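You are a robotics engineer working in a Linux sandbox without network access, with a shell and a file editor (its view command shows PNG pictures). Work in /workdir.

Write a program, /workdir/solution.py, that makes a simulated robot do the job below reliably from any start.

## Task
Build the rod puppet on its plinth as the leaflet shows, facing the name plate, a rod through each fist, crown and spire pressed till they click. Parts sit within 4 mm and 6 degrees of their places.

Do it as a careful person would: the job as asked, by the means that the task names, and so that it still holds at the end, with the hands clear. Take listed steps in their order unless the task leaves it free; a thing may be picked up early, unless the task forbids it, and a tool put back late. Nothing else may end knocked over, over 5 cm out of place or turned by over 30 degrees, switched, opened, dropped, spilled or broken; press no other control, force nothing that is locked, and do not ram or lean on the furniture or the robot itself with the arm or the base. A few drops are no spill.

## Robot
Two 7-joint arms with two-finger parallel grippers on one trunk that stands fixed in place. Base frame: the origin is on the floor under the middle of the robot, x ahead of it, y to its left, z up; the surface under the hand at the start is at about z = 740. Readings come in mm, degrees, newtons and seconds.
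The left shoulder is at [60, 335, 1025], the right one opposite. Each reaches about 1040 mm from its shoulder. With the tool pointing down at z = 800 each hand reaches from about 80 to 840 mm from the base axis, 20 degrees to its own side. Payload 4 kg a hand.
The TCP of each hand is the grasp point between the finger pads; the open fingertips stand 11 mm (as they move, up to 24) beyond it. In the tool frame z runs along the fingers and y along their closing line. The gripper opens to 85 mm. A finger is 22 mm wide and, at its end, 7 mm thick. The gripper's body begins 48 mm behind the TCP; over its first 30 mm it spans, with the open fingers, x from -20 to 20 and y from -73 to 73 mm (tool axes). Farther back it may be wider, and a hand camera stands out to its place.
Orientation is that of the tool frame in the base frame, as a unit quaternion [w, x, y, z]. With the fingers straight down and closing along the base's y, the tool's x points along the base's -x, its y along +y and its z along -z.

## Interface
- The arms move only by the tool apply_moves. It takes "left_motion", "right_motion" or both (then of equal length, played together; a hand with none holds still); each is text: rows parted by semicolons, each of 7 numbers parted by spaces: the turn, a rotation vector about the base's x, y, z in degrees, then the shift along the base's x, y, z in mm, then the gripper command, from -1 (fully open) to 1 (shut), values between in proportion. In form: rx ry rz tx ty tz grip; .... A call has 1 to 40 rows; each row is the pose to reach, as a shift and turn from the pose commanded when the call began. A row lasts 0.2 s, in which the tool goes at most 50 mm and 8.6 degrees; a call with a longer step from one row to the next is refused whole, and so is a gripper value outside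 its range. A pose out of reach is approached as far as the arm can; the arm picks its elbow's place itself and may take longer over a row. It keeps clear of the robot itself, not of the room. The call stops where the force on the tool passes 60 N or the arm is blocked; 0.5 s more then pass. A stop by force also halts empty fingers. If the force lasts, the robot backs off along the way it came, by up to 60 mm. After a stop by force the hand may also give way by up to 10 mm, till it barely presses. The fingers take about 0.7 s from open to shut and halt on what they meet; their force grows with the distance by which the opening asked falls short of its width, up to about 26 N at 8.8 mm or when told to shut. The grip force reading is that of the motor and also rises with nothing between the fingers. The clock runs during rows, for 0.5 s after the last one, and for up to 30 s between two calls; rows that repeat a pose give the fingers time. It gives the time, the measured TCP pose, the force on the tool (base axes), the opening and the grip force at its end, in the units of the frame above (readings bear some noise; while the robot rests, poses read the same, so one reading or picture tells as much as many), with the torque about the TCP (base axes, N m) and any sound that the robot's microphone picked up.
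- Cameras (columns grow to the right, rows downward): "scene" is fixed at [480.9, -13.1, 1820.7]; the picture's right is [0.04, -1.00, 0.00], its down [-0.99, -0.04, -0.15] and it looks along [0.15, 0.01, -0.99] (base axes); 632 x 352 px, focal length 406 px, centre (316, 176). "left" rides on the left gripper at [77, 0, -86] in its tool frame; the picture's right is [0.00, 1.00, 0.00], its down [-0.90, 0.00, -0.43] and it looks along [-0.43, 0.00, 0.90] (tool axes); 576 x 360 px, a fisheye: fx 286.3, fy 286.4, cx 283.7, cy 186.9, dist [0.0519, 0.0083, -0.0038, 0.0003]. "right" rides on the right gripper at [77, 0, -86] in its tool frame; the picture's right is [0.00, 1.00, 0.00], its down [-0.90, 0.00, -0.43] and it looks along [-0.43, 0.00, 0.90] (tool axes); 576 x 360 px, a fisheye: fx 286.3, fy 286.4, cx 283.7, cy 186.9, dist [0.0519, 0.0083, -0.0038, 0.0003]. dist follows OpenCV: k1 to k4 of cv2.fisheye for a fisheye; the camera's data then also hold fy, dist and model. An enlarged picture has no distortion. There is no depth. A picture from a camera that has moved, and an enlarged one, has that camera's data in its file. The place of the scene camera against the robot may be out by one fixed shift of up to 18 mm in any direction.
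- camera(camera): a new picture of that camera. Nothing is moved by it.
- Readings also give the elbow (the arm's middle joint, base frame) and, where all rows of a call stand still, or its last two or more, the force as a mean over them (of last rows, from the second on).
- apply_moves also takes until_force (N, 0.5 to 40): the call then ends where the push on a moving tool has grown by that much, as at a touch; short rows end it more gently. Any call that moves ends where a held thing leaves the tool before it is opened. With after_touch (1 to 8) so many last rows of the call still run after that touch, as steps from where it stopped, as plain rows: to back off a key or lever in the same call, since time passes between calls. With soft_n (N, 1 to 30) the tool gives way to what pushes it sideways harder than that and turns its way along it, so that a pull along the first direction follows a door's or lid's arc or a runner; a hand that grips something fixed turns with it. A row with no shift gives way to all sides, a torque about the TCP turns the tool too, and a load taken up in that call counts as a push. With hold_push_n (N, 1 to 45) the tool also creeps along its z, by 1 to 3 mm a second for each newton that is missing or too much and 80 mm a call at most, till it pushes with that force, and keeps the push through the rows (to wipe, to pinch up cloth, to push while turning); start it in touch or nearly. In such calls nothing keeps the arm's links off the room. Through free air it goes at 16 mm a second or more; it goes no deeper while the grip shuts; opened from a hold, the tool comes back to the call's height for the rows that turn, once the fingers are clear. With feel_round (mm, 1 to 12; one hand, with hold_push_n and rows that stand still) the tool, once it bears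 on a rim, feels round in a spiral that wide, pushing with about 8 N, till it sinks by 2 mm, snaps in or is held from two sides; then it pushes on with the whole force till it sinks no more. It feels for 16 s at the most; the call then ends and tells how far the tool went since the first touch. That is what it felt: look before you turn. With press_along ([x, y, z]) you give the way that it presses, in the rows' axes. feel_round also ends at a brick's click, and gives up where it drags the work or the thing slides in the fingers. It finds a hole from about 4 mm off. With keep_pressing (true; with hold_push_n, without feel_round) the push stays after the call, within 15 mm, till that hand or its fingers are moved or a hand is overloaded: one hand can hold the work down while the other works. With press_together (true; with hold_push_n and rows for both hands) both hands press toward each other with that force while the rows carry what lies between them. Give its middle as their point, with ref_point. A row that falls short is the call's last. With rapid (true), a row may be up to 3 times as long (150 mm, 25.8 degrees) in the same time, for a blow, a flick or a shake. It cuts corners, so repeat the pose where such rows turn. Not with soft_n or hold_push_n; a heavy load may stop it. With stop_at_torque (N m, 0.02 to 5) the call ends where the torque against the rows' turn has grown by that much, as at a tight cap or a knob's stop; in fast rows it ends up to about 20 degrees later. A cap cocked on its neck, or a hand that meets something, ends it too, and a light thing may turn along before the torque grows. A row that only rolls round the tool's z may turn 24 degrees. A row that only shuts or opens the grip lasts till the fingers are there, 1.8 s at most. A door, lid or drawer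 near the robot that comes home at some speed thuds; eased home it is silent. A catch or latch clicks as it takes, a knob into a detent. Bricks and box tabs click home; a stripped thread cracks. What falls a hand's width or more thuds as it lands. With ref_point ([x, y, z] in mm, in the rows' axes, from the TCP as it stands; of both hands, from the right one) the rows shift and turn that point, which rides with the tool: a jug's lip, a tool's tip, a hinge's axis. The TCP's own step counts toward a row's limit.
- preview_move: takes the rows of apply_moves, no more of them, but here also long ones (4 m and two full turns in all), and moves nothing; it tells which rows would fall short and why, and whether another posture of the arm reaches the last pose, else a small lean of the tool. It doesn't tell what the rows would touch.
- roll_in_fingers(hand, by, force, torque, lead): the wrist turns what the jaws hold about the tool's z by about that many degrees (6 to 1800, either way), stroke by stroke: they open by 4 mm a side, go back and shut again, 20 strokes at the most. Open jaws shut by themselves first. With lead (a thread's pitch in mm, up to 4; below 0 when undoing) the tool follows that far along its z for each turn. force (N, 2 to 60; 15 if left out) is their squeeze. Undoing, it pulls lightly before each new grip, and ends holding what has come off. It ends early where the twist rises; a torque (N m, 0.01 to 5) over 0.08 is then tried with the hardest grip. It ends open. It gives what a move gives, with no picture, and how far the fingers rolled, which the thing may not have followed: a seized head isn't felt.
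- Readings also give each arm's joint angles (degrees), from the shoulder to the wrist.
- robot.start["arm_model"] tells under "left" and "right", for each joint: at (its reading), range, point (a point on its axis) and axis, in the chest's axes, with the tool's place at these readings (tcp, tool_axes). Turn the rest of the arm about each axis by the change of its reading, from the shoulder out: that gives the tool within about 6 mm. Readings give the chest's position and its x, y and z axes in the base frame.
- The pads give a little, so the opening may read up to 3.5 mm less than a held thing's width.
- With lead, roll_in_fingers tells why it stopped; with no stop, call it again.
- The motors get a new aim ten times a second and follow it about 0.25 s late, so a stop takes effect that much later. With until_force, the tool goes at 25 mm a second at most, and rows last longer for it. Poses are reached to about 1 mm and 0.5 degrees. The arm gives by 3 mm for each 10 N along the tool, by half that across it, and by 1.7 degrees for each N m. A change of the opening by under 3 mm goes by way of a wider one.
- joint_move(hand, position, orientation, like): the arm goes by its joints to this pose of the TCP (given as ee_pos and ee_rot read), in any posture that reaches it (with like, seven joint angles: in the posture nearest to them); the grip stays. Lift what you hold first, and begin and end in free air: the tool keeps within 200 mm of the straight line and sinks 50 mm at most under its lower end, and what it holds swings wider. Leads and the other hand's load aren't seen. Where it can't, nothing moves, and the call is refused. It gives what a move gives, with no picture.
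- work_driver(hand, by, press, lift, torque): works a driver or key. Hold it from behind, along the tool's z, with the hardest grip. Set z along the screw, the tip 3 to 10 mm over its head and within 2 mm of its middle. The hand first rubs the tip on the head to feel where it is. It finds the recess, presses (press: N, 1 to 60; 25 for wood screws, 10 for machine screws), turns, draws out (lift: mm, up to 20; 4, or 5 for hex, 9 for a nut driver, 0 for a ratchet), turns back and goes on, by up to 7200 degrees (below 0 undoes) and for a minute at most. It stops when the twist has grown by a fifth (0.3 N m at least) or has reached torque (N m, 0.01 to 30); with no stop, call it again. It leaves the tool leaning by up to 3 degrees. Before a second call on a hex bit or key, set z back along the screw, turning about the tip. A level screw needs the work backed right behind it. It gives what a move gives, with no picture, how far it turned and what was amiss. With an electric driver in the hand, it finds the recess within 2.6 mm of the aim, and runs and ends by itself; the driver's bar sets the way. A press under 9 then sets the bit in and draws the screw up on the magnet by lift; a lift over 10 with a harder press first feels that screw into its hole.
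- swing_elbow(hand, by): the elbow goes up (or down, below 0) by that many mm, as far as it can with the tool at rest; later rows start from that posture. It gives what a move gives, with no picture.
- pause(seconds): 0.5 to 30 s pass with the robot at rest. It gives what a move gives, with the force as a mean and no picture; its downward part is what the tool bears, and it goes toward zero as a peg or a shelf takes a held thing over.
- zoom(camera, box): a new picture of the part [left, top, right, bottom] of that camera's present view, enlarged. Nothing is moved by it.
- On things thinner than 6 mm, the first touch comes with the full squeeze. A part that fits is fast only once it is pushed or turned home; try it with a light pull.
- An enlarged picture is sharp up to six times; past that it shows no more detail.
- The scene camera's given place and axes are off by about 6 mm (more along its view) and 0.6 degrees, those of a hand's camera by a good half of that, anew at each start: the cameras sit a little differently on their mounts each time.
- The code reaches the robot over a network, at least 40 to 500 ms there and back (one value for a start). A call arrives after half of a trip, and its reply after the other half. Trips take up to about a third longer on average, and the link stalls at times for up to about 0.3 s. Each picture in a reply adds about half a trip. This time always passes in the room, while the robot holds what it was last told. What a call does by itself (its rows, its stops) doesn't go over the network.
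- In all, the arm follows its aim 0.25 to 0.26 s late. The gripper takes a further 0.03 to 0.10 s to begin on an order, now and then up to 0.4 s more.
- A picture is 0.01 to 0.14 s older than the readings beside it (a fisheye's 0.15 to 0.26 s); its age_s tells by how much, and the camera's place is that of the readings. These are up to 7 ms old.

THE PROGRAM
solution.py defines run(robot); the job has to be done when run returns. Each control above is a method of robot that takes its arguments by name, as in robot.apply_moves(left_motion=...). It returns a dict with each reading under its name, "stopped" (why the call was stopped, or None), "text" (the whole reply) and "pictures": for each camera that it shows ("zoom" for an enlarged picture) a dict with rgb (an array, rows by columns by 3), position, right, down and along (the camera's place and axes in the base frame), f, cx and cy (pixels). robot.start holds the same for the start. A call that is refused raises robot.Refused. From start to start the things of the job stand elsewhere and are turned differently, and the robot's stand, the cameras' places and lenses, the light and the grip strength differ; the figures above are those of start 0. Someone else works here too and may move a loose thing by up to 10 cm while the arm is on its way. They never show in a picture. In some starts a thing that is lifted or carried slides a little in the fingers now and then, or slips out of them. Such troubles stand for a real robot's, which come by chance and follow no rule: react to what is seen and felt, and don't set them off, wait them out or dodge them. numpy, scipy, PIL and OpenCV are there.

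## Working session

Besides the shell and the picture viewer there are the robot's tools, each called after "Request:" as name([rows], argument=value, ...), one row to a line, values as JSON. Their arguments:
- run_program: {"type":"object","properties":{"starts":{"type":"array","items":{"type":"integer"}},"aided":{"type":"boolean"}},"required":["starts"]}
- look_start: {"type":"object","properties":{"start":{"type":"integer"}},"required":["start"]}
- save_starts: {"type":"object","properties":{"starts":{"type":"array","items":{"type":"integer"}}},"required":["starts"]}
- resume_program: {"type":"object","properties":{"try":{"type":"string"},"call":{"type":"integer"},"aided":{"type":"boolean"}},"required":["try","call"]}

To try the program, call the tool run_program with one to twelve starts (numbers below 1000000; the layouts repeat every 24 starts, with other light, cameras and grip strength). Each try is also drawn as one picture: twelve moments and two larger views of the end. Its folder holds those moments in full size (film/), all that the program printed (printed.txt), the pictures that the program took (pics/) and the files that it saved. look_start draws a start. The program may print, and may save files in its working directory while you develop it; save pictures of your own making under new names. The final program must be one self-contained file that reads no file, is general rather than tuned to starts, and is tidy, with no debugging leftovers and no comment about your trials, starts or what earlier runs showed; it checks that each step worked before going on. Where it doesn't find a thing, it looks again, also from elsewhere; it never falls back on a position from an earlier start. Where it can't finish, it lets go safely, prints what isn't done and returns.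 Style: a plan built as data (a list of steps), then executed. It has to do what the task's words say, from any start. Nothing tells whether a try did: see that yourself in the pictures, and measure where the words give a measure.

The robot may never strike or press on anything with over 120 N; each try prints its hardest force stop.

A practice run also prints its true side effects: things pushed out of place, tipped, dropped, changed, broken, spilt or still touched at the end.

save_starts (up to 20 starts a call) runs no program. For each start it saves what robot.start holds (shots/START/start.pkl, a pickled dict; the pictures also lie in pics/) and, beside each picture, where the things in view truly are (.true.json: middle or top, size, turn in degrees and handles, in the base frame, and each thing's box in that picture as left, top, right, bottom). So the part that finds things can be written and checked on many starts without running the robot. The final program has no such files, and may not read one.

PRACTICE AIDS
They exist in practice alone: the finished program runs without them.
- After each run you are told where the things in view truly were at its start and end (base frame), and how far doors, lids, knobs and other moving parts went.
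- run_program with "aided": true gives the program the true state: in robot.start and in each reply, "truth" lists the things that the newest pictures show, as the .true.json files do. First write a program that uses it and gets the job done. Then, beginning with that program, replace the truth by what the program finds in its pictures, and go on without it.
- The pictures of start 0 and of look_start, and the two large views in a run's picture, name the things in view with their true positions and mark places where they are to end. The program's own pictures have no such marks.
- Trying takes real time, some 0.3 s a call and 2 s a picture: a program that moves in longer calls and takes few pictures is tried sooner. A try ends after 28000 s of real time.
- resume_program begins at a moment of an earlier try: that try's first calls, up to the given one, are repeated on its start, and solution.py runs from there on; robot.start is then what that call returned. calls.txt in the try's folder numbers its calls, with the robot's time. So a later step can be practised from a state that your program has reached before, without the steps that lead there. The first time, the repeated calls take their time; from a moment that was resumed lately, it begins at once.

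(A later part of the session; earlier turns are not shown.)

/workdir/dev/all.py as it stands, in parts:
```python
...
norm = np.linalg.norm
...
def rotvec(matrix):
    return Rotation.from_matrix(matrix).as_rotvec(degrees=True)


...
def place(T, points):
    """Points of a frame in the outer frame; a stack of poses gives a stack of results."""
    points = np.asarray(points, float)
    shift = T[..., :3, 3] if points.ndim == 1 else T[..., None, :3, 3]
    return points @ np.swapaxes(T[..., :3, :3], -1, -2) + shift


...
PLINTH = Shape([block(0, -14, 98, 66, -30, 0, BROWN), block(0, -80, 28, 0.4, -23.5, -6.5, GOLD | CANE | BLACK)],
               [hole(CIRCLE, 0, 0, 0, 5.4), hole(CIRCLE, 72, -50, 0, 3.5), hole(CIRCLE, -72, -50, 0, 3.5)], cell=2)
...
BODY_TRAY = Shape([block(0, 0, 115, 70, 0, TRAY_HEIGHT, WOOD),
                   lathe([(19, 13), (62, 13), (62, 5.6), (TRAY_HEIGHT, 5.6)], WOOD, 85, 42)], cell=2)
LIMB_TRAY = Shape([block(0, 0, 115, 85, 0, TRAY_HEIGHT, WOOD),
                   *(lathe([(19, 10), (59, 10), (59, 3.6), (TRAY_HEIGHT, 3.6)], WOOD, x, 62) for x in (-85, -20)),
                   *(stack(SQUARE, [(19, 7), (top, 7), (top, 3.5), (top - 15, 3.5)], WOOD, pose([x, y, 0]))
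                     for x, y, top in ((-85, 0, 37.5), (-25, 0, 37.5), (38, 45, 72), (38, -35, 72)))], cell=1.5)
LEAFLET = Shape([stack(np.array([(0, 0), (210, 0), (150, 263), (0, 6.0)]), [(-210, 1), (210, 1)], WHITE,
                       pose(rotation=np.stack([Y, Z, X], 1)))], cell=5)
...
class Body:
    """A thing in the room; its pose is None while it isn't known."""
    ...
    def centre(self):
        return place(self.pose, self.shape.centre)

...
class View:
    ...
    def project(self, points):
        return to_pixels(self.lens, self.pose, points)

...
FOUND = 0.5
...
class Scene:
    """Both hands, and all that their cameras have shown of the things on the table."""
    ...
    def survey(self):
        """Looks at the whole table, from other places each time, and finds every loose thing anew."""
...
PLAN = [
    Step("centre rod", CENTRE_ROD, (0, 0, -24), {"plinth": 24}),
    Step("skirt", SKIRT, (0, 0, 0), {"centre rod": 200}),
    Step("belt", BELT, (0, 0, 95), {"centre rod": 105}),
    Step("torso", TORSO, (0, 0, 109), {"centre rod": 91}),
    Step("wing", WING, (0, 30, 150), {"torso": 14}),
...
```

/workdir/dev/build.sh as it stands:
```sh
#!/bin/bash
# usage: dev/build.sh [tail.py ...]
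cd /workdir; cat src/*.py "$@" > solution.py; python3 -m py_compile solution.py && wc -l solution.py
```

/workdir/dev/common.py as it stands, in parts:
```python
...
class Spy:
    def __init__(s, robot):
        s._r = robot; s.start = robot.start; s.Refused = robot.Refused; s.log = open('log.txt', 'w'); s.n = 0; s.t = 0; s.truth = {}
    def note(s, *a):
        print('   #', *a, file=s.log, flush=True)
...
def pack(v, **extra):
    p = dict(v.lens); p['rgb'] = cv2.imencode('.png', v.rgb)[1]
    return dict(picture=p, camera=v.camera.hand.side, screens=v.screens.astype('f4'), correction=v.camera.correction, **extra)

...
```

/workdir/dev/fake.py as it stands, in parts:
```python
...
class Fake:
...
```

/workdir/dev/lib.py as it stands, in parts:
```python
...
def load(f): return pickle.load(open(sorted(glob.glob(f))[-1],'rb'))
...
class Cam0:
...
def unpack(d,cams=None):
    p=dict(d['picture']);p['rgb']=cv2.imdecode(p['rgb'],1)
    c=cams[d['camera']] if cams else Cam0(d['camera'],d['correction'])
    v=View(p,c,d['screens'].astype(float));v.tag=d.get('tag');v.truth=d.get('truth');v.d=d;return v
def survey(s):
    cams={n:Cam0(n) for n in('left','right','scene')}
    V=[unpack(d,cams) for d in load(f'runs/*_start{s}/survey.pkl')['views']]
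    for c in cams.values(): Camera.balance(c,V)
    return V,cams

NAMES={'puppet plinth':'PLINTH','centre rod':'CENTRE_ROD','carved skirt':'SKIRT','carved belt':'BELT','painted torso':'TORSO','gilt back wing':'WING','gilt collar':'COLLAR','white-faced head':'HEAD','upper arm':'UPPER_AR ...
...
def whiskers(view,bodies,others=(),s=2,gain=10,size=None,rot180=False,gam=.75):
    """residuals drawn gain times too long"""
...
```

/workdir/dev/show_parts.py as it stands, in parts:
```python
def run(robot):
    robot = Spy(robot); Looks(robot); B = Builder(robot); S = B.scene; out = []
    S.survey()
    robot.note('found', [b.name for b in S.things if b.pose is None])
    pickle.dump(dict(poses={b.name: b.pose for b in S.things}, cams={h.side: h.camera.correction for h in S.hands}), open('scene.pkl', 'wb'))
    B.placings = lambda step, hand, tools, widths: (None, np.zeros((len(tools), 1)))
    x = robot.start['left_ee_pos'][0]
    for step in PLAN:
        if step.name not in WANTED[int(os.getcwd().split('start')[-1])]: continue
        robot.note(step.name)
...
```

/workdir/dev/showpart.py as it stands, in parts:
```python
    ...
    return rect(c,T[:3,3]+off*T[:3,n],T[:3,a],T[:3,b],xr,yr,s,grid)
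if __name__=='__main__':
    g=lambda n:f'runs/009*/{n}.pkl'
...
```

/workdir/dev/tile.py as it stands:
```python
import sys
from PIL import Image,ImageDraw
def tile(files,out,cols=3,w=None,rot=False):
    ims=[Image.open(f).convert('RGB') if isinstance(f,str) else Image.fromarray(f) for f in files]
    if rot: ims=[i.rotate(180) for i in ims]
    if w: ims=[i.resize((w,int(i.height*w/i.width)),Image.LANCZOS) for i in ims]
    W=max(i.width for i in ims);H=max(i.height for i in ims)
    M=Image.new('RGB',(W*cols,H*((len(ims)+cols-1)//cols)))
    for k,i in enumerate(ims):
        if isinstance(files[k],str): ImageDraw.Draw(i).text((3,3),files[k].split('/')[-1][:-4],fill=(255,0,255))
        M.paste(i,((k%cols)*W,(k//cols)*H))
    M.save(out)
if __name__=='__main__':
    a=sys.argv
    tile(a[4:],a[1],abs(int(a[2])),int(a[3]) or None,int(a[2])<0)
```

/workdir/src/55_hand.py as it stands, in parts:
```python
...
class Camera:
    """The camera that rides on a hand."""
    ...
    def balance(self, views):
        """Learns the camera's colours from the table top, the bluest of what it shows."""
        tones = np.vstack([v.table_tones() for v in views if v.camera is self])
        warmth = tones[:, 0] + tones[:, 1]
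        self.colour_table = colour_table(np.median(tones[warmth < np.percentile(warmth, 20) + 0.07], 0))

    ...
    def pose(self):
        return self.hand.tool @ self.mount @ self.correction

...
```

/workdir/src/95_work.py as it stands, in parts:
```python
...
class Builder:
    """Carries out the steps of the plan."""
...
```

Request:
run_program(starts=[9,19])

```text
start 9: the program crashed; ended at 169 s after 76 calls; force stops 0; side effects: none; picture: runs/013_start9/film.png
truly, at the start (base frame, mm): puppet plinth middle [710.0, -63.0, 755.0], turned -100.0 degrees; centre rod middle [819.0, 116.0, 872.0], turned -103.0 degrees; carved skirt middle [608.0, 113.0, 787.0], turned -87.0 degrees; carved belt middle [514.0, -41.0, 747.0], turned -121.0 degrees; painted torso middle [785.0, 273.0, 790.0], turned -103.0 degrees; gilt back wing middle [853.0, 262.0, 799.0], turned -103.0 degrees; gilt collar middle [578.0, 297.0, 746.0], turned 46.0 degrees; white-faced head middle [746.0, 175.0, 793.0], turned -103.0 degrees; upper arm middle [760.0, -448.0, 795.0], turned -111.0 degrees; forearm middle [743.0, -286.0, 776.0], turned -111.0 degrees; hand rod middle [828.0, -319.0, 860.0], turned -111.0 degrees; upper arm middle [685.0, -419.0, 795.0], turned -111.0 degrees; forearm middle [721.0, -342.0, 776.0], turned -111.0 degrees; hand rod middle [805.0, -379.0, 860.0], turned -111.0 degrees; gilt crown middle [483.0, -125.0, 760.0], turned 54.0 degrees; crown spire middle [547.0, -341.0, 756.0], turned 126.0 degrees
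truly, at the end (base frame, mm): puppet plinth middle [710.0, -63.0, 755.0], turned -100.0 degrees; centre rod middle [819.0, 116.0, 872.0], turned -103.0 degrees; carved skirt middle [608.0, 113.0, 787.0], turned -87.0 degrees; carved belt middle [514.0, -41.0, 747.0], turned -121.0 degrees; painted torso middle [785.0, 273.0, 790.0], turned -103.0 degrees; gilt back wing middle [853.0, 262.0, 799.0], turned -103.0 degrees; gilt collar middle [578.0, 297.0, 746.0], turned 46.0 degrees; white-faced head middle [746.0, 175.0, 793.0], turned -103.0 degrees; upper arm middle [760.0, -448.0, 795.0], turned -111.0 degrees; forearm middle [743.0, -286.0, 776.0], turned -111.0 degrees; hand rod middle [828.0, -319.0, 860.0], turned -111.0 degrees; upper arm middle [685.0, -419.0, 795.0], turned -111.0 degrees; forearm middle [721.0, -342.0, 776.0], turned -111.0 degrees; hand rod middle [805.0, -379.0, 860.0], turned -111.0 degrees; gilt crown middle [483.0, -125.0, 760.0], turned 54.0 degrees; crown spire middle [547.0, -341.0, 756.0], turned 126.0 degrees
Traceback (most recent call last):
  File "solution.py", line 1749, in run
    hand = B.pick(step)
  File "solution.py", line 1672, in pick
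    if self.scene.look({part: spread([2.5, 2.5, 1.5], [2, 2, 3])})[part].match < SEEN_WELL:
       ~~~~~~~~~~~~~~~^^^^^^^^^^^^^^^^^^^^^^^^^^^^^^^^^^^^^^^^^^^^
  File "solution.py", line 1733, in look
    pickle.dump(rec, open(f'looks/{s.n:03}.pkl', 'wb'))
    ~~~~~~~~~~~^^^^^^^^^^^^^^^^^^^^^^^^^^^^^^^^^^^^^^^^
AttributeError: Can't get local object 'Spy.__getattr__.<locals>.g'

start 19: the program ran to its end; ended at 120 s after 57 calls; force stops 0; side effects: none; picture: runs/013_start19/film.png
truly, at the start (base frame, mm): puppet plinth middle [702.0, -53.0, 755.0], turned -99.0 degrees; centre rod middle [845.0, 162.0, 872.0], turned -91.0 degrees; carved skirt middle [633.0, 137.0, 787.0], turned 9.0 degrees; carved belt middle [541.0, 40.0, 747.0], turned 7.0 degrees; painted torso middle [778.0, 308.0, 790.0], turned -91.0 degrees; gilt back wing middle [847.0, 312.0, 799.0], turned -91.0 degrees; gilt collar middle [563.0, 250.0, 746.0], turned 111.0 degrees; white-faced head middle [761.0, 204.0, 793.0], turned -91.0 degrees; upper arm middle [685.0, -370.0, 768.0], turned -78.0 degrees; forearm middle [641.0, -209.0, 776.0], turned -102.0 degrees; hand rod middle [730.0, -227.0, 860.0], turned -102.0 degrees; upper arm middle [594.0, -335.0, 768.0], turned -132.0 degrees; forearm middle [629.0, -268.0, 776.0], turned -102.0 degrees; hand rod middle [717.0, -291.0, 860.0], turned -102.0 degrees; gilt crown middle [521.0, -113.0, 760.0], turned -65.0 degrees; crown spire middle [494.0, -226.0, 756.0], turned -171.0 degrees
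truly, at the end (base frame, mm): puppet plinth middle [702.0, -53.0, 755.0], turned -99.0 degrees; centre rod middle [845.0, 162.0, 872.0], turned -91.0 degrees; carved skirt middle [633.0, 137.0, 787.0], turned 9.0 degrees; carved belt middle [541.0, 40.0, 747.0], turned 7.0 degrees; painted torso middle [778.0, 308.0, 790.0], turned -91.0 degrees; gilt back wing middle [847.0, 312.0, 799.0], turned -91.0 degrees; gilt collar middle [563.0, 250.0, 746.0], turned 111.0 degrees; white-faced head middle [761.0, 204.0, 793.0], turned -91.0 degrees; upper arm middle [685.0, -370.0, 768.0], turned -78.0 degrees; forearm middle [641.0, -209.0, 776.0], turned -102.0 degrees; hand rod middle [730.0, -227.0, 860.0], turned -102.0 degrees; upper arm middle [594.0, -335.0, 768.0], turned -132.0 degrees; forearm middle [629.0, -268.0, 776.0], turned -102.0 degrees; hand rod middle [717.0, -291.0, 860.0], turned -102.0 degrees; gilt crown middle [521.0, -113.0, 760.0], turned -65.0 degrees; crown spire middle [494.0, -226.0, 756.0], turned -171.0 degrees
cpu 136 sim 119.1
```

```bash
cd /workdir && sed -i 's/s.t = 0; s.truth = {}/s.t = 0; s.last_truth = None/' dev/common.py && cat > dev/log.sh <<'EOF'
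#!/bin/bash
# usage: dev/log.sh START [tail lines] [width]
d=$(ls -d /workdir/runs/*_start$1 | tail -1); grep -v -e ' zoom' -e ' pause' -e ' camera' $d/log.txt | sed -E 's/(joint_move [a-z]+) \[[^]]*\] \[[^]]*\]/\1/; s/\.0([],])/\1/g; s/([0-9]\.[0-9])[0-9]{2}/\1/g; s/the force on the tool changed by as much as was asked[^}]*/TOUCH/; s/apply_moves/mv/; s/joint_move/jm/' | tail -${2:-20} | cut -c1-${3:-200}
EOF
chmod +x dev/log.sh; dev/log.sh 19 22
```

```text
39 60s jm right [-18, 12, -72, 106, 57, 69, 144] -> [496.1, -186.2, 1101.1] [0.3, -0.3, 1.5] 85.2 4 
40 62s jm right [-41, 22, -88, 112, 59, 71, 155] -> [490.3, -279.1, 1045.1] [0.1, -0.2, -0.9] 85.2 5 
44 97s jm right [-34, 19, -54, 76, 24, 81, 122] -> [543.7, -339.3, 1133.2] [0.3, -0.4, 0] 85.2 2 
45 99s jm right [-29, 31, -32, 58, 2, 87, 107] -> [604.1, -370.2, 1109.4] [0.5, -0.2, -0.4] 85.2 1 
49 104s jm right [-31, 22, -80, 97, 49, 76, 135] -> [505.9, -229.1, 1080.8] [0.5, -0.6, 0.4] 85.2 4 
53 110s jm right [-16, 11, -45, 90, 9, 86, 88] -> [392.7, -211.3, 1087.9] [-0.1, 0.2, -0.1] 85.2 2 
54 118s jm right [4, 23, 44, 84, -43, 81, -46] -> [549.9, -420.5, 1080.6] [0.8, -0.3, 0.6] 85.2 2 
   # found ['body tray', 'head']
   # centre rod
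   # TROUBLE the left hand finds no clear way
   # skirt
   # TROUBLE the left hand finds no clear way
   # torso
   # TROUBLE the left hand finds no clear way
   # wing
   # TROUBLE the left hand finds no clear way
   # left upper arm
   # TROUBLE the right hand finds no clear way
   # left forearm
   # TROUBLE the right hand finds no clear way
   # left hand rod
   # TROUBLE the left hand finds no clear way
```

```bash
cd /workdir && cat >> dev/common.py <<'EOF'

def record_surveys(robot):
    plain = Scene._visit; out = []
    def visit(scene, *a):
        V = plain(scene, *a); out.append([pack(v) for v in V]); pickle.dump(dict(visits=out, truth=robot.last_truth), open('visits.pkl', 'wb')); return V
    Scene._visit = visit
    bid = Scene._bid
    def spy(scene, evidence, body, hints, lying):
        q, T = bid(scene, evidence, body, hints, lying)
        if q < .6 and (hints is None or hints): robot.note('bid', body.name, 'hint' if hints else 'lying' if lying else 'standing', round(q, 2), T if T is None else T[:3, 3].round())
        return q, T
    Scene._bid = spy
EOF
cat > dev/t12.py <<'EOF'
# offline survey on recorded pictures:  t12.py [-v] STARTS
from fake import *
def truth0(s):
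    seen={}
    for f in glob.glob(f'shots/{s%24}/pics/*.true.json'):
        d=json.load(open(f))
        for x in (d['things'] if isinstance(d,dict) else d):
            if x['name'] in NAMES: seen[x['name']+str(x['centre'])]=x
    return list(seen.values())
def replay(s,verbose=False):
    B=Builder(Fake(s%24));S=B.scene;cams={h.side:h.camera for h in S.hands}
    f=sorted(glob.glob(f'runs/*_start{s}/visits.pkl'))
    if f: visits=pickle.load(open(f[-1],'rb'))['visits']
    else: visits=[[d for d in load(f'runs/*_start{s}/survey.pkl')['views'] if d['camera']!='scene']]
    it=iter(visits);S.all=[]
    def visit(*a):
        V=[unpack(d,cams) for d in next(it,[])];S.all+=V;return V
    S._visit=visit;bid=S._bid
    def spy(e,b,h,l):
        t=time.time();q,T=bid(e,b,h,l)
        if verbose and (h is None or h): print(f'    {b.name:16}','hint' if h else 'lying' if l else 'stand',f'{q:.2f}',T if T is None else T[:3,3].round(),f'{time.time()-t:.1f}s',flush=True)
        if q>FOUND: b.q=q
        elif T is not None: S.worst=max(getattr(S,'worst',0),q)
        return q,T
    S._bid=spy;S.survey();return B
if __name__=='__main__':
  for s in [int(a) for a in sys.argv[1:] if a!='-v']:
    t=time.time();B=replay(s,'-v' in sys.argv);T=truth0(s);out=[]
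    for b in B.scene.things:
        if b.pose is None: out.append(f'{b.name}:MISSING');continue
        c=[x for x in T if globals()[NAMES[x['name']]] is b.shape]
        d=min(norm(x['centre']-b.centre) for x in c) if c else 0
        if d>3.5 or b.q<.6: out.append(f'{b.name}:q{b.q:.2f},d{d:.0f}')
    print(s,f'{time.time()-t:.0f}s worst false {getattr(B.scene,"worst",0):.2f}',*out,flush=True)
    pickle.dump({b.name:b.pose for b in B.scene.things},open(f'dev/found_{s}.pkl','wb'))
EOF
(python3 dev/t12.py -v 19 > /tmp/a.txt 2>&1 &  python3 dev/t12.py 17 15 > /tmp/b.txt 2>&1; wait); cat /tmp/a.txt /tmp/b.txt | cut -c1-200
```

```text
    plinth           stand 0.85 [717. -57. 770.] 4.1s
    body tray        stand 0.41 [ 636. -312.  740.] 6.5s
    limb tray        stand 0.65 [ 653. -298.  741.] 7.7s
    leaflet          stand 0.78 [925. -32. 744.] 3.5s
    body tray        stand 0.68 [804. 249. 742.] 3.0s
    head             hint 0.54 [765. 205. 761.] 0.6s
    left hand rod    hint 0.75 [ 731. -227.  760.] 1.2s
    left forearm     hint 0.80 [ 657. -273.  779.] 1.3s
    left upper arm   hint 0.00 None 0.0s
    wing             hint 0.61 [848. 313. 761.] 0.7s
    torso            hint 0.76 [767. 310. 762.] 0.9s
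    centre rod       hint 0.64 [845. 163. 761.] 0.9s
    right hand rod   hint 0.73 [ 718. -291.  761.] 0.9s
    right forearm    hint 0.79 [ 669. -215.  778.] 0.8s
    left upper arm   hint 0.00 None 0.1s
    left upper arm   hint 0.00 None 0.0s
    spire            stand 0.82 [ 494. -225.  741.] 2.2s
    crown            stand 0.69 [ 521. -112.  741.] 2.2s
    left upper arm   stand 0.09 [918. -97. 805.] 2.6s
    collar           stand 0.64 [ 521. -112.  757.] 2.3s
    belt             stand 0.74 [542.  41. 741.] 4.0s
    skirt            stand 0.90 [634. 138. 740.] 3.4s
    left upper arm   stand 0.09 [918. -97. 805.] 3.1s
    collar           stand 0.75 [562. 252. 741.] 2.7s
    left upper arm   stand 0.09 [918. -97. 805.] 3.2s
    left upper arm   lying 0.71 [ 597. -307.  769.] 4.0s
    right upper arm  lying 0.62 [ 665. -352.  769.] 3.9s
19 81s worst false 0.41 head:q0.54,d2
17 86s worst false 0.44 leaflet:q0.55,d0 skirt:q0.55,d474 belt:q0.64,d4 torso:q0.72,d4 wing:q0.57,d3 left upper arm:q0.51,d4 right upper arm:MISSING right forearm:MISSING left hand rod:q0.55,d3 right 
15 59s worst false 0.16 right upper arm:q0.59,d1
```

```bash
cd /workdir && sed -i 's/Looks(robot); B = Builder(robot);/Looks(robot); record_surveys(robot); B = Builder(robot);/; s/^    S.survey()$/    S.survey(); S.unseen.pose = None/' dev/show_parts.py && dev/build.sh dev/common.py dev/show_parts.py
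```

```text
1792 solution.py
```

Request:
run_program(starts=[9,19])

```text
start 9: the program ran to its end; ended at 363 s after 178 calls; force stops 0; side effects: pup crown is still touched; picture: runs/014_start9/film.png
truly, at the start (base frame, mm): puppet plinth middle [710.0, -63.0, 755.0], turned -100.0 degrees; centre rod middle [819.0, 116.0, 872.0], turned -103.0 degrees; carved skirt middle [608.0, 113.0, 787.0], turned -87.0 degrees; carved belt middle [514.0, -41.0, 747.0], turned -121.0 degrees; painted torso middle [785.0, 273.0, 790.0], turned -103.0 degrees; gilt back wing middle [853.0, 262.0, 799.0], turned -103.0 degrees; gilt collar middle [578.0, 297.0, 746.0], turned 46.0 degrees; white-faced head middle [746.0, 175.0, 793.0], turned -103.0 degrees; upper arm middle [760.0, -448.0, 795.0], turned -111.0 degrees; forearm middle [743.0, -286.0, 776.0], turned -111.0 degrees; hand rod middle [828.0, -319.0, 860.0], turned -111.0 degrees; upper arm middle [685.0, -419.0, 795.0], turned -111.0 degrees; forearm middle [721.0, -342.0, 776.0], turned -111.0 degrees; hand rod middle [805.0, -379.0, 860.0], turned -111.0 degrees; gilt crown middle [483.0, -125.0, 760.0], turned 54.0 degrees; crown spire middle [547.0, -341.0, 756.0], turned 126.0 degrees
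truly, at the end (base frame, mm): puppet plinth middle [710.0, -63.0, 755.0], turned -100.0 degrees; centre rod middle [819.0, 116.0, 872.0], turned -103.0 degrees; carved skirt middle [565.0, 74.0, 787.0], turned -78.0 degrees; carved belt middle [512.0, -47.0, 747.0], turned -119.0 degrees; painted torso middle [785.0, 273.0, 790.0], turned -103.0 degrees; gilt back wing middle [853.0, 262.0, 799.0], turned -103.0 degrees; gilt collar middle [581.0, 294.0, 746.0], turned 45.0 degrees; white-faced head middle [746.0, 175.0, 793.0], turned -103.0 degrees; upper arm middle [760.0, -448.0, 795.0], turned -111.0 degrees; forearm middle [743.0, -286.0, 776.0], turned -111.0 degrees; hand rod middle [828.0, -319.0, 860.0], turned -111.0 degrees; upper arm middle [685.0, -419.0, 795.0], turned -111.0 degrees; forearm middle [721.0, -342.0, 776.0], turned -111.0 degrees; hand rod middle [805.0, -379.0, 860.0], turned -111.0 degrees; gilt crown middle [483.0, -130.0, 823.0], turned 55.0 degrees; crown spire middle [547.0, -341.0, 756.0], turned 126.0 degrees
cpu 110 sim 362.6

start 19: the program ran to its end; ended at 944 s after 435 calls; force stops 0; side effects: none; picture: runs/014_start19/film.png
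truly, at the start (base frame, mm): puppet plinth middle [702.0, -53.0, 755.0], turned -99.0 degrees; centre rod middle [845.0, 162.0, 872.0], turned -91.0 degrees; carved skirt middle [633.0, 137.0, 787.0], turned 9.0 degrees; carved belt middle [541.0, 40.0, 747.0], turned 7.0 degrees; painted torso middle [778.0, 308.0, 790.0], turned -91.0 degrees; gilt back wing middle [847.0, 312.0, 799.0], turned -91.0 degrees; gilt collar middle [563.0, 250.0, 746.0], turned 111.0 degrees; white-faced head middle [761.0, 204.0, 793.0], turned -91.0 degrees; upper arm middle [685.0, -370.0, 768.0], turned -78.0 degrees; forearm middle [641.0, -209.0, 776.0], turned -102.0 degrees; hand rod middle [730.0, -227.0, 860.0], turned -102.0 degrees; upper arm middle [594.0, -335.0, 768.0], turned -132.0 degrees; forearm middle [629.0, -268.0, 776.0], turned -102.0 degrees; hand rod middle [717.0, -291.0, 860.0], turned -102.0 degrees; gilt crown middle [521.0, -113.0, 760.0], turned -65.0 degrees; crown spire middle [494.0, -226.0, 756.0], turned -171.0 degrees
truly, at the end (base frame, mm): puppet plinth middle [702.0, -53.0, 755.0], turned -99.0 degrees; centre rod middle [851.0, 164.0, 872.0], turned -93.0 degrees; carved skirt middle [632.0, 137.0, 787.0], turned 9.0 degrees; carved belt middle [541.0, 40.0, 747.0], turned 7.0 degrees; painted torso middle [788.0, 312.0, 790.0], turned -93.0 degrees; gilt back wing middle [857.0, 314.0, 799.0], turned -92.0 degrees; gilt collar middle [563.0, 250.0, 746.0], turned 111.0 degrees; white-faced head middle [769.0, 207.0, 793.0], turned -92.0 degrees; upper arm middle [684.0, -370.0, 768.0], turned -78.0 degrees; forearm middle [641.0, -208.0, 773.0], turned -101.0 degrees; hand rod middle [731.0, -227.0, 860.0], turned -102.0 degrees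; upper arm middle [594.0, -334.0, 768.0], turned -132.0 degrees; forearm middle [629.0, -267.0, 776.0], turned -102.0 degrees; hand rod middle [718.0, -291.0, 860.0], turned -102.0 degrees; gilt crown middle [521.0, -113.0, 760.0], turned -65.0 degrees; limb board middle [653.0, -298.0, 776.0], turned -102.0 degrees
cpu 166 sim 943.9
```

```bash
cd /workdir && dev/log.sh 9 200 210 | grep -v ' jm ' | tail -32; echo; dev/log.sh 19 400 210 | grep -v ' jm ' | grep -v 'bid' | head -50
```

```text
   # belt
   # look 1: belt m=0.65 L=606 d=[-0.6 -5.   1.6] r=[ 0.3 -1.8 -0.2];
64 152s mv 6r  0.2 -1.7 -0.1 -2.3 -5.2 -23.4 -0.2 -> [510.2, -46, 808.1] [0.4, -0.2, 0.3] 52.4 
65 155s mv 12r  0.0 0.0 0.0 1.2 0.1 -39.9 -0.2 6 -> [512.5, -46.1, 768.2] [0.3, -0.1, -0.1] 52.4 
66 156s mv 2r  0.0 0.0 0.0 0.0 0.0 0.0 1.0 -> [512.5, -46.1, 769] [-0.4, 0.2, -0.2] 41.6 
67 159s mv 12r  0.0 0.0 0.0 0.0 0.0 65.0 1.0 -> [513.5, -46.1, 833.5] [0.6, 0.1, 0.2] 41.6 
104 230s mv 17r  0.0 0.0 0.0 0.0 0.0 -62.0 1.0 6 -> [511.4, -46, 770.5] [-0.8, 0.6, 0.3] 41.6 
105 231s mv 5r  0.0 0.0 0.0 0.0 0.0 -4.0 1.0 3 -> [511.1, -46.8, 768.7] [0.1, -0.1, 0.4] 41.6 {'stopped': "stopped in row 5 (left hand): TOUCH}
106 232s mv 2r  0.0 0.0 0.0 0.0 0.0 0.0 -0.2 -> [511.1, -46.8, 768.7] [-0.1, 1.3, 0.2] 51.6 
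107 234s mv 6r  0.0 0.0 0.0 -2.0 -0.2 64.9 -0.2 -> [508.3, -48.3, 834.7] [-0.6, 0.2, -0.4] 51.6 
   # collar
108 236s mv 2r  0.0 0.0 0.0 0.0 0.0 0.0 -1.0 -> [508.2, -48.2, 834.3] [-0.4, -1.2, -0.6] 85.4 
   # look 2: collar m=0.80 L=359 d=[ 3.6 -3.   0.6] r=[0.7 0.7 0.3];
116 251s mv 6r  0.7 0.7 0.3 4.2 -3.7 -24.3 -0.0 -> [580.9, 292.6, 807.6] [-0.7, 0.4, -0.2] 44.5 
117 254s mv 11r  0.0 0.0 0.0 -0.5 0.3 -39.9 -0.0 6 -> [580.4, 294.1, 767] [0.6, 0, -0.1] 44.5 
118 255s mv 2r  0.0 0.0 0.0 0.0 0.0 0.0 1.0 -> [580.8, 294.1, 767.1] [-0.8, -0.4, 0.7] 33.7 
119 258s mv 12r  0.0 0.0 0.0 0.0 0.0 65.0 1.0 -> [582.1, 293.7, 832.9] [-0.5, 0.8, 0.1] 33.7 
149 317s mv 17r  0.0 0.0 0.0 0.0 0.0 -62.0 1.0 6 -> [580.8, 293.1, 769.6] [-0.2, 0.3, -0.4] 33.7 
150 319s mv 5r  0.0 0.0 0.0 0.0 0.0 -4.0 1.0 3 -> [581.2, 293.3, 767.3] [0, 1, 2.8] 33.7 
151 320s mv 2r  0.0 0.0 0.0 0.0 0.0 0.0 -0.0 -> [581, 293.2, 765.5] [-0.1, 0, 0] 43.8 
152 322s mv 6r  0.0 0.0 0.0 0.8 -0.6 64.9 -0.0 -> [581.2, 293.3, 831.1] [0.1, -0.2, -0.4] 43.8 
   # head
153 325s mv 2r  0.0 0.0 0.0 0.0 0.0 0.0 -1.0 -> [581.1, 293.3, 830.9] [-0.9, -0.3, -0.3] 84.7 
   # look 3: head m=0.54 L=450 d=[ 0.9 -5.3  1.1] r=[0.5 0.3 1.3];
   # TROUBLE the head isn't where it was
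   # crown
   # look 4: crown m=0.70 L=566 d=[ 1.5 -4.3  2.3] r=[ 0.2  0.6 -0.2];
167 355s mv 5r  0.1 0.5 -0.1 -4.1 -6.4 -21.9 -0.1 -> [499.6, -125.8, 815.2] [0.6, 0.5, -0.1] 48.8 
168 358s mv 11r  0.0 0.0 0.0 -10.2 -2.9 -38.5 -0.1 6 -> [490.1, -128.6, 777.1] [-1, 0, -0.4] 48.8 
169 360s mv 2r  0.0 0.0 0.0 0.0 0.0 0.0 1.0 -> [490, -128.7, 778.7] [-1, -0.8, 2.9] 37.0 
170 363s mv 12r  0.0 0.0 0.0 0.0 0.0 65.0 1.0 -> [489.6, -128, 841.9] [0.7, 0.5, 0.3] 36.3 
   # TROUBLE the right hand finds no clear way

   # found []
   # centre rod
   # look 1: centre rod m=0.94 L=582 d=[-0.9  0.7  0.1] r=[-0.1 -0.  -0. ];
76 177s mv 6r  -0.1 -0.0 -0.0 9.7 -18.1 -12.5 0.5 -> [821.6, 202.8, 900.4] [0.2, -0.4, 0.5] 19.5 
77 180s mv 11r  0.0 0.0 0.0 16.9 -30.2 -19.9 0.5 6 -> [837.7, 172.7, 880] [-0.2, 0.8, -0.2] 19.5 
78 181s mv 2r  0.0 0.0 0.0 0.0 0.0 0.0 1.0 -> [837.7, 173, 880.1] [-0.4, -0.6, 0.6] 9.8 
79 184s mv 12r  0.0 0.0 0.0 0.0 0.0 65.0 1.0 -> [838.5, 173.4, 945] [-0.3, 0.5, 0.4] 9.8 
124 295s mv 17r  0.0 0.0 0.0 0.0 0.0 -62.0 1.0 6 -> [838.1, 173.2, 882.4] [-0.5, -1.1, 0] 9.8 
125 296s mv 5r  0.0 0.0 0.0 0.0 0.0 -4.0 1.0 3 -> [838.4, 173.1, 880.4] [-1.2, -0.1, 1.7] 9.8 
126 298s mv 2r  0.0 0.0 0.0 0.0 0.0 0.0 0.5 -> [838.3, 173.2, 879.2] [0.4, -0.2, 0] 20.0 
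127 300s mv 6r  0.0 0.0 0.0 -27.5 49.1 32.4 0.5 -> [810.6, 221.3, 911.7] [-0.7, -0.7, 0.2] 20.0 
   # skirt
128 307s mv 2r  0.0 0.0 0.0 0.0 0.0 0.0 -1.0 -> [810.7, 221.9, 911.1] [-0.6, 0.1, -0.1] 85.0 
   # look 2: skirt m=0.75 L=716 d=[-0.8 -0.5  1.6] r=[ 0.  -0.4 -0.5];
135 319s mv 6r  0.0 -0.4 -0.4 -1.2 -22.1 -10.8 -0.5 -> [633.7, 173.6, 816.1] [-0.2, 0.6, 0.1] 65.6 
136 322s mv 11r  0.0 0.0 0.0 -0.9 -34.6 -19.9 -0.5 6 -> [632.3, 139.3, 796.1] [-0.1, -0.4, 0.3] 65.6 
137 324s mv 2r  0.0 0.0 0.0 0.0 0.0 0.0 1.0 -> [632.8, 139.6, 796.5] [0.5, 0.2, 0.3] 55.6 
138 327s mv 12r  0.0 0.0 0.0 0.0 0.0 65.0 1.0 -> [632.8, 139.4, 861.9] [0.6, -0.1, -0.4] 55.6 
170 401s mv 17r  0.0 0.0 0.0 0.0 0.0 -62.0 1.0 6 -> [632, 139.2, 799.5] [0.3, 0, 0] 55.6 
171 404s mv 5r  0.0 0.0 0.0 0.0 0.0 -4.0 1.0 3 -> [632.3, 139.8, 796.6] [0.5, -1.3, 0.4] 55.6 {'stopped': "stopped in row 5 (left hand): TOUCH}
172 405s mv 2r  0.0 0.0 0.0 0.0 0.0 0.0 -0.5 -> [632.2, 139.7, 796.6] [0.2, 0.2, 0.8] 65.6 
173 407s mv 6r  0.0 0.0 0.0 1.5 56.3 32.3 -0.5 -> [634, 197.1, 829.9] [-0.6, -0.3, 0.3] 65.6 
   # torso
174 409s mv 2r  0.0 0.0 0.0 0.0 0.0 0.0 -1.0 -> [633.8, 196.8, 829.5] [0, 0, -0.1] 84.9 
   # look 3: torso m=0.69 L=1063 d=[-0.  -2.1  0.6] r=[0.4 1.4 0.7];
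181 425s mv 6r  0.4 1.3 0.6 7.6 -2.8 -23.1 -1.0 -> [758.3, 306.4, 844.1] [-0.5, 0.1, -0.1] 84.9 
182 428s mv 12r  0.0 0.0 0.0 9.3 0.3 -38.8 -1.0 6 -> [768.5, 306.9, 804.9] [0.6, 0.1, 0.3] 84.9 
183 430s mv 2r  0.0 0.0 0.0 0.0 0.0 0.0 1.0 -> [768.2, 307, 805.9] [1.5, 1.8, 1.7] 75.8 
184 434s mv 12r  0.0 0.0 0.0 0.0 0.0 65.0 1.0 -> [767.8, 307.3, 870.6] [-0.2, 0.1, 0.3] 75.8 
216 510s mv 17r  0.0 0.0 0.0 0.0 0.0 -62.0 1.0 6 -> [767.6, 306.6, 807.7] [-0.3, 0.5, -1] 75.8 
217 511s mv 5r  0.0 0.0 0.0 0.0 0.0 -4.0 1.0 3 -> [767.8, 306.9, 805.8] [0.5, 0, 2.9] 75.8 
218 513s mv 2r  0.0 0.0 0.0 0.0 0.0 0.0 -1.0 -> [767.9, 306.6, 803.9] [0.4, 0.2, -0.4] 85.2 
219 515s mv 6r  0.0 0.0 0.0 -15.2 -0.5 63.1 -1.0 -> [752.1, 306.9, 867.2] [-0.4, -0.1, -0.7] 85.2 
   # wing
   # look 4: wing m=0.67 L=460 d=[-0.6 -0.1 -0.9] r=[ 0.2 -0.3  0.4];
225 526s mv 6r  0.1 -0.3 0.4 11.7 -0.6 -22.5 -0.8 -> [815.5, 312.1, 867.8] [0.2, -0.5, 0.4] 78.6 
226 529s mv 11r  0.0 0.0 0.0 20.4 0.0 -34.3 -0.8 6 -> [836.2, 312.2, 832.6] [0.1, 0.3, 0.4] 78.6 
227 531s mv 2r  0.0 0.0 0.0 0.0 0.0 0.0 1.0 -> [836.3, 312.8, 833.1] [0.5, -0.6, 0.3] 0.4 
228 533s mv 2r  0.0 0.0 0.0 0.0 0.0 0.0 -0.8 -> [836.1, 312.9, 833] [0.4, -0.1, 0.1] 78.1 
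229 534s mv 3r  0.0 0.0 0.0 -20.4 -0.0 34.3 -0.8 -> [815.3, 312.9, 867.2] [0.3, -0.1, 0.5] 78.1 
   # TROUBLE the fingers didn't close on the wing
   # left upper arm
230 538s mv 2r  0.0 0.0 0.0 0.0 0.0 0.0 -1.0 -> [815.4, 312.6, 867.3] [0.3, -0.5, 0.1] 84.8 
   # look 5: left upper arm m=0.82 L=471 d=[-2.  0.  1.] r=[ 1.3 -0.1  0.3];
239 571s mv 6r  1.2 -0.0 0.3 -1.8 -1.7 -24.3 0.3 -> [708.2, -386.8, 829.6] [0.1, 0.6, 0.1] 26.4 
240 574s mv 11r  0.0 0.0 0.0 0.3 -0.1 -39.9 0.3 6 -> [709.1, -386.5, 789.1] [-0.1, -0.2, -0.3] 26.4 
241 575s mv 2r  0.0 0.0 0.0 0.0 0.0 0.0 1.0 -> [709.2, -386.5, 789.5] [0.1, 0.2, 0.1] 15.4 
242 578s mv 12r  0.0 0.0 0.0 0.0 0.0 65.0 1.0 -> [709.3, -386.5, 854.2] [0.1, -0.3, 0] 15.4 
281 667s mv 17r  0.0 0.0 0.0 0.0 0.0 -62.0 1.0 6 -> [709, -386.6, 792.4] [0.7, 0, -0.5] 15.4 
282 668s mv 5r  0.0 0.0 0.0 0.0 0.0 -4.0 1.0 3 -> [708.7, -386.4, 789.2] [0.2, 0.6, 2.4] 15.4 
```

```bash
cd /workdir && cat >> dev/lib.py <<'EOF'
def rundir(s): return sorted(glob.glob(f'/workdir/runs/*_start{s}'))[-1]
SHAPES={**{s.name:s.shape for s in PLAN},'plinth':PLINTH,'leaflet':LEAFLET,'limb tray':LIMB_TRAY,'body tray':BODY_TRAY}
def scene_cams(run):
    """cameras with colour tables from the recorded survey"""
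    cams={n:Cam0(n) for n in('left','right')};V=[unpack(d,cams) for vs in pickle.load(open(run+'/visits.pkl','rb'))['visits'] for d in vs]
    for c in cams.values(): Camera.balance(c,V)
    return cams,V
def get_look(run,n,cams):
    d=pickle.load(open(f'{run}/looks/{n:03}.pkl','rb'))
    for v in d['views']: cams[v['camera']].correction=v['correction']
    V=[unpack(v,cams) for v in d['views']];B={k:Body(k,SHAPES[k],T) for k,T in d['before'].items()}
    return V,B,d
EOF
cat > dev/t13.py <<'EOF'
from lib import *
old=pickle.load(open('dev/survey_poses.pkl','rb'))
for s in (9,19):
  for run in sorted(glob.glob(f'runs/01[2-4]_start{s}')):
    d=pickle.load(open(run+'/scene.pkl','rb'))
    for k,c in d['cams'].items(): print(run,k,c[:3,3],rotvec(c[:3,:3]),'old',old[s]['cams'][k][:3,3],rotvec(old[s]['cams'][k][:3,:3]))
    print(place(d['poses']['plinth'],PLINTH.centre))
run=rundir(9);cams,_=scene_cams(run);ims=[]
for n in (1,2,3,4):
    V,B,d=get_look(run,n,cams)
    for k,T in d['after'].items(): B[k].pose=T
    ims+=[whiskers(v,[B[k]],list(B.values()),gain=0,size=400) for v in V]
tile(ims,'dev/t.png',4)
EOF
python3 dev/t13.py
```

```text
runs/012_start9 left [-4.96 -0.26 -1.87] [-0.53  0.47  0.36] old [-1.97  1.23 -1.64] [-0.4   0.11  0.32]
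runs/012_start9 right [ 4.22 -0.34  2.76] [ 0.68 -0.21 -0.64] old [ 2.88 -0.69  1.54] [ 0.6  -0.07 -0.58]
[710.94 -62.42 756.63]
runs/013_start9 left [-4.38  0.14 -1.7 ] [-0.47  0.41  0.36] old [-1.97  1.23 -1.64] [-0.4   0.11  0.32]
runs/013_start9 right [ 3.62 -0.22  3.03] [ 0.7  -0.14 -0.62] old [ 2.88 -0.69  1.54] [ 0.6  -0.07 -0.58]
[710.82 -62.47 756.54]
runs/014_start9 left [-4.8   0.72 -1.71] [-0.4   0.45  0.37] old [-1.97  1.23 -1.64] [-0.4   0.11  0.32]
runs/014_start9 right [3.89 0.12 2.96] [ 0.74 -0.17 -0.61] old [ 2.88 -0.69  1.54] [ 0.6  -0.07 -0.58]
[710.83 -62.35 756.51]
runs/012_start19 left [1.93 1.68 0.44] [0.   0.16 0.01] old [1.17 2.31 0.69] [ 0.03  0.24 -0.05]
runs/012_start19 right [ 4.38  2.65 -4.27] [ 0.4  -0.6  -0.03] old [ 3.41  0.62 -4.76] [ 0.14 -0.44 -0.03]
[701.61 -52.15 755.35]
runs/013_start19 left [2.13 1.28 0.29] [-0.03  0.13 -0.01] old [1.17 2.31 0.69] [ 0.03  0.24 -0.05]
runs/013_start19 right [ 3.83  1.83 -4.32] [ 0.3  -0.54 -0.03] old [ 3.41  0.62 -4.76] [ 0.14 -0.44 -0.03]
[701.59 -52.27 755.31]
runs/014_start19 left [1.89 1.24 0.36] [-0.06  0.15 -0.01] old [1.17 2.31 0.69] [ 0.03  0.24 -0.05]
runs/014_start19 right [ 4.36  2.41 -4.52] [ 0.36 -0.63 -0.04] old [ 3.41  0.62 -4.76] [ 0.14 -0.44 -0.03]
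[701.58 -52.38 755.5 ]
```

View /workdir/dev/t.png

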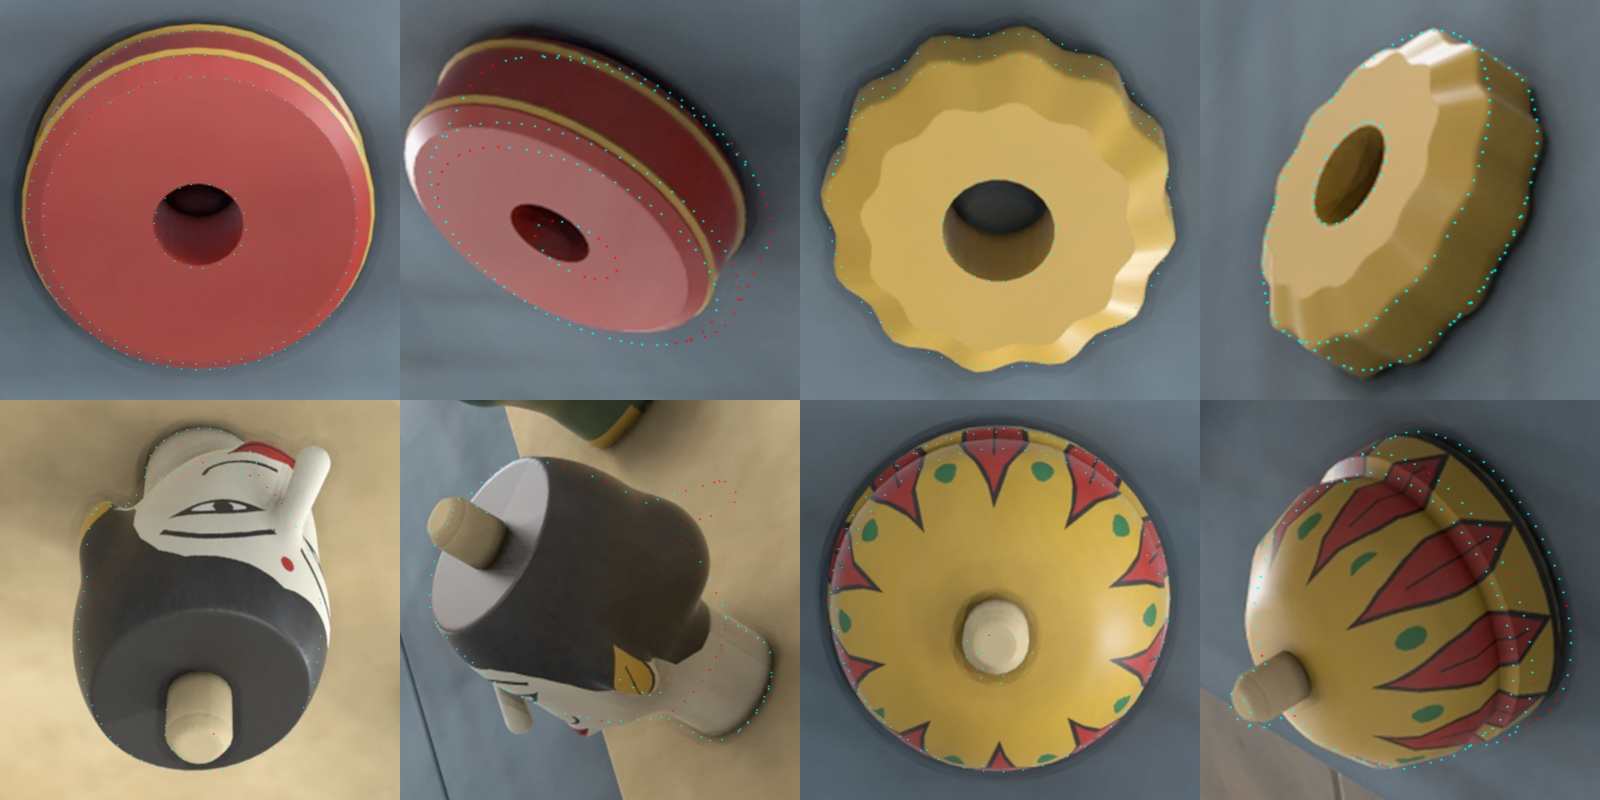

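```bash
cd /workdir && cat > dev/t14.py <<'EOF'
from lib import *
def upright(v,b,size=300):
    """picture turned so that the part's z is up, cropped to it"""
    c=v.project(b.centre[None])[0];u=v.project(b.centre[None]+b.pose[:3,2]*5)[0]-c;a=math.degrees(math.atan2(u[0],-u[1]))
    r=norm(v.project(place(b.pose,b.shape.cloud))-c,axis=1).max()*1.12;M=cv2.getRotationMatrix2D(tuple(c.tolist()),a,size/2/r);M[:,2]+=size/2-c
    return cv2.warpAffine((255*(v.rgb/255.)**.8).astype('u1'),M,(size,size),flags=cv2.INTER_AREA)
def shown(s,names,run=None,own=False):
    run=run or rundir(s);cams,_=scene_cams(run);out={}
    for d in pickle.load(open(run+'/shown.pkl','rb')):
        if d['name'] in names and (own or not d['own']):
            cams[d['camera']].correction=d['correction'];v=unpack(d,cams);out.setdefault(d['name'],[]).append((v,Body(d['name'],SHAPES[d['name']],d['tool']@d['hold'])))
    return out
if __name__=='__main__':
    ims=[]
    for n,L in shown(int(sys.argv[1]),sys.argv[2:]).items():
        ims+=[upright(v,b,280) for v,b in L]+[np.zeros((280,280,3),'u1')]*(7-len(L))
    tile(ims,'dev/t.png',7)
EOF
python3 dev/t14.py 19 torso 'left upper arm' 'left forearm' skirt
```

```text
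(no output)
```

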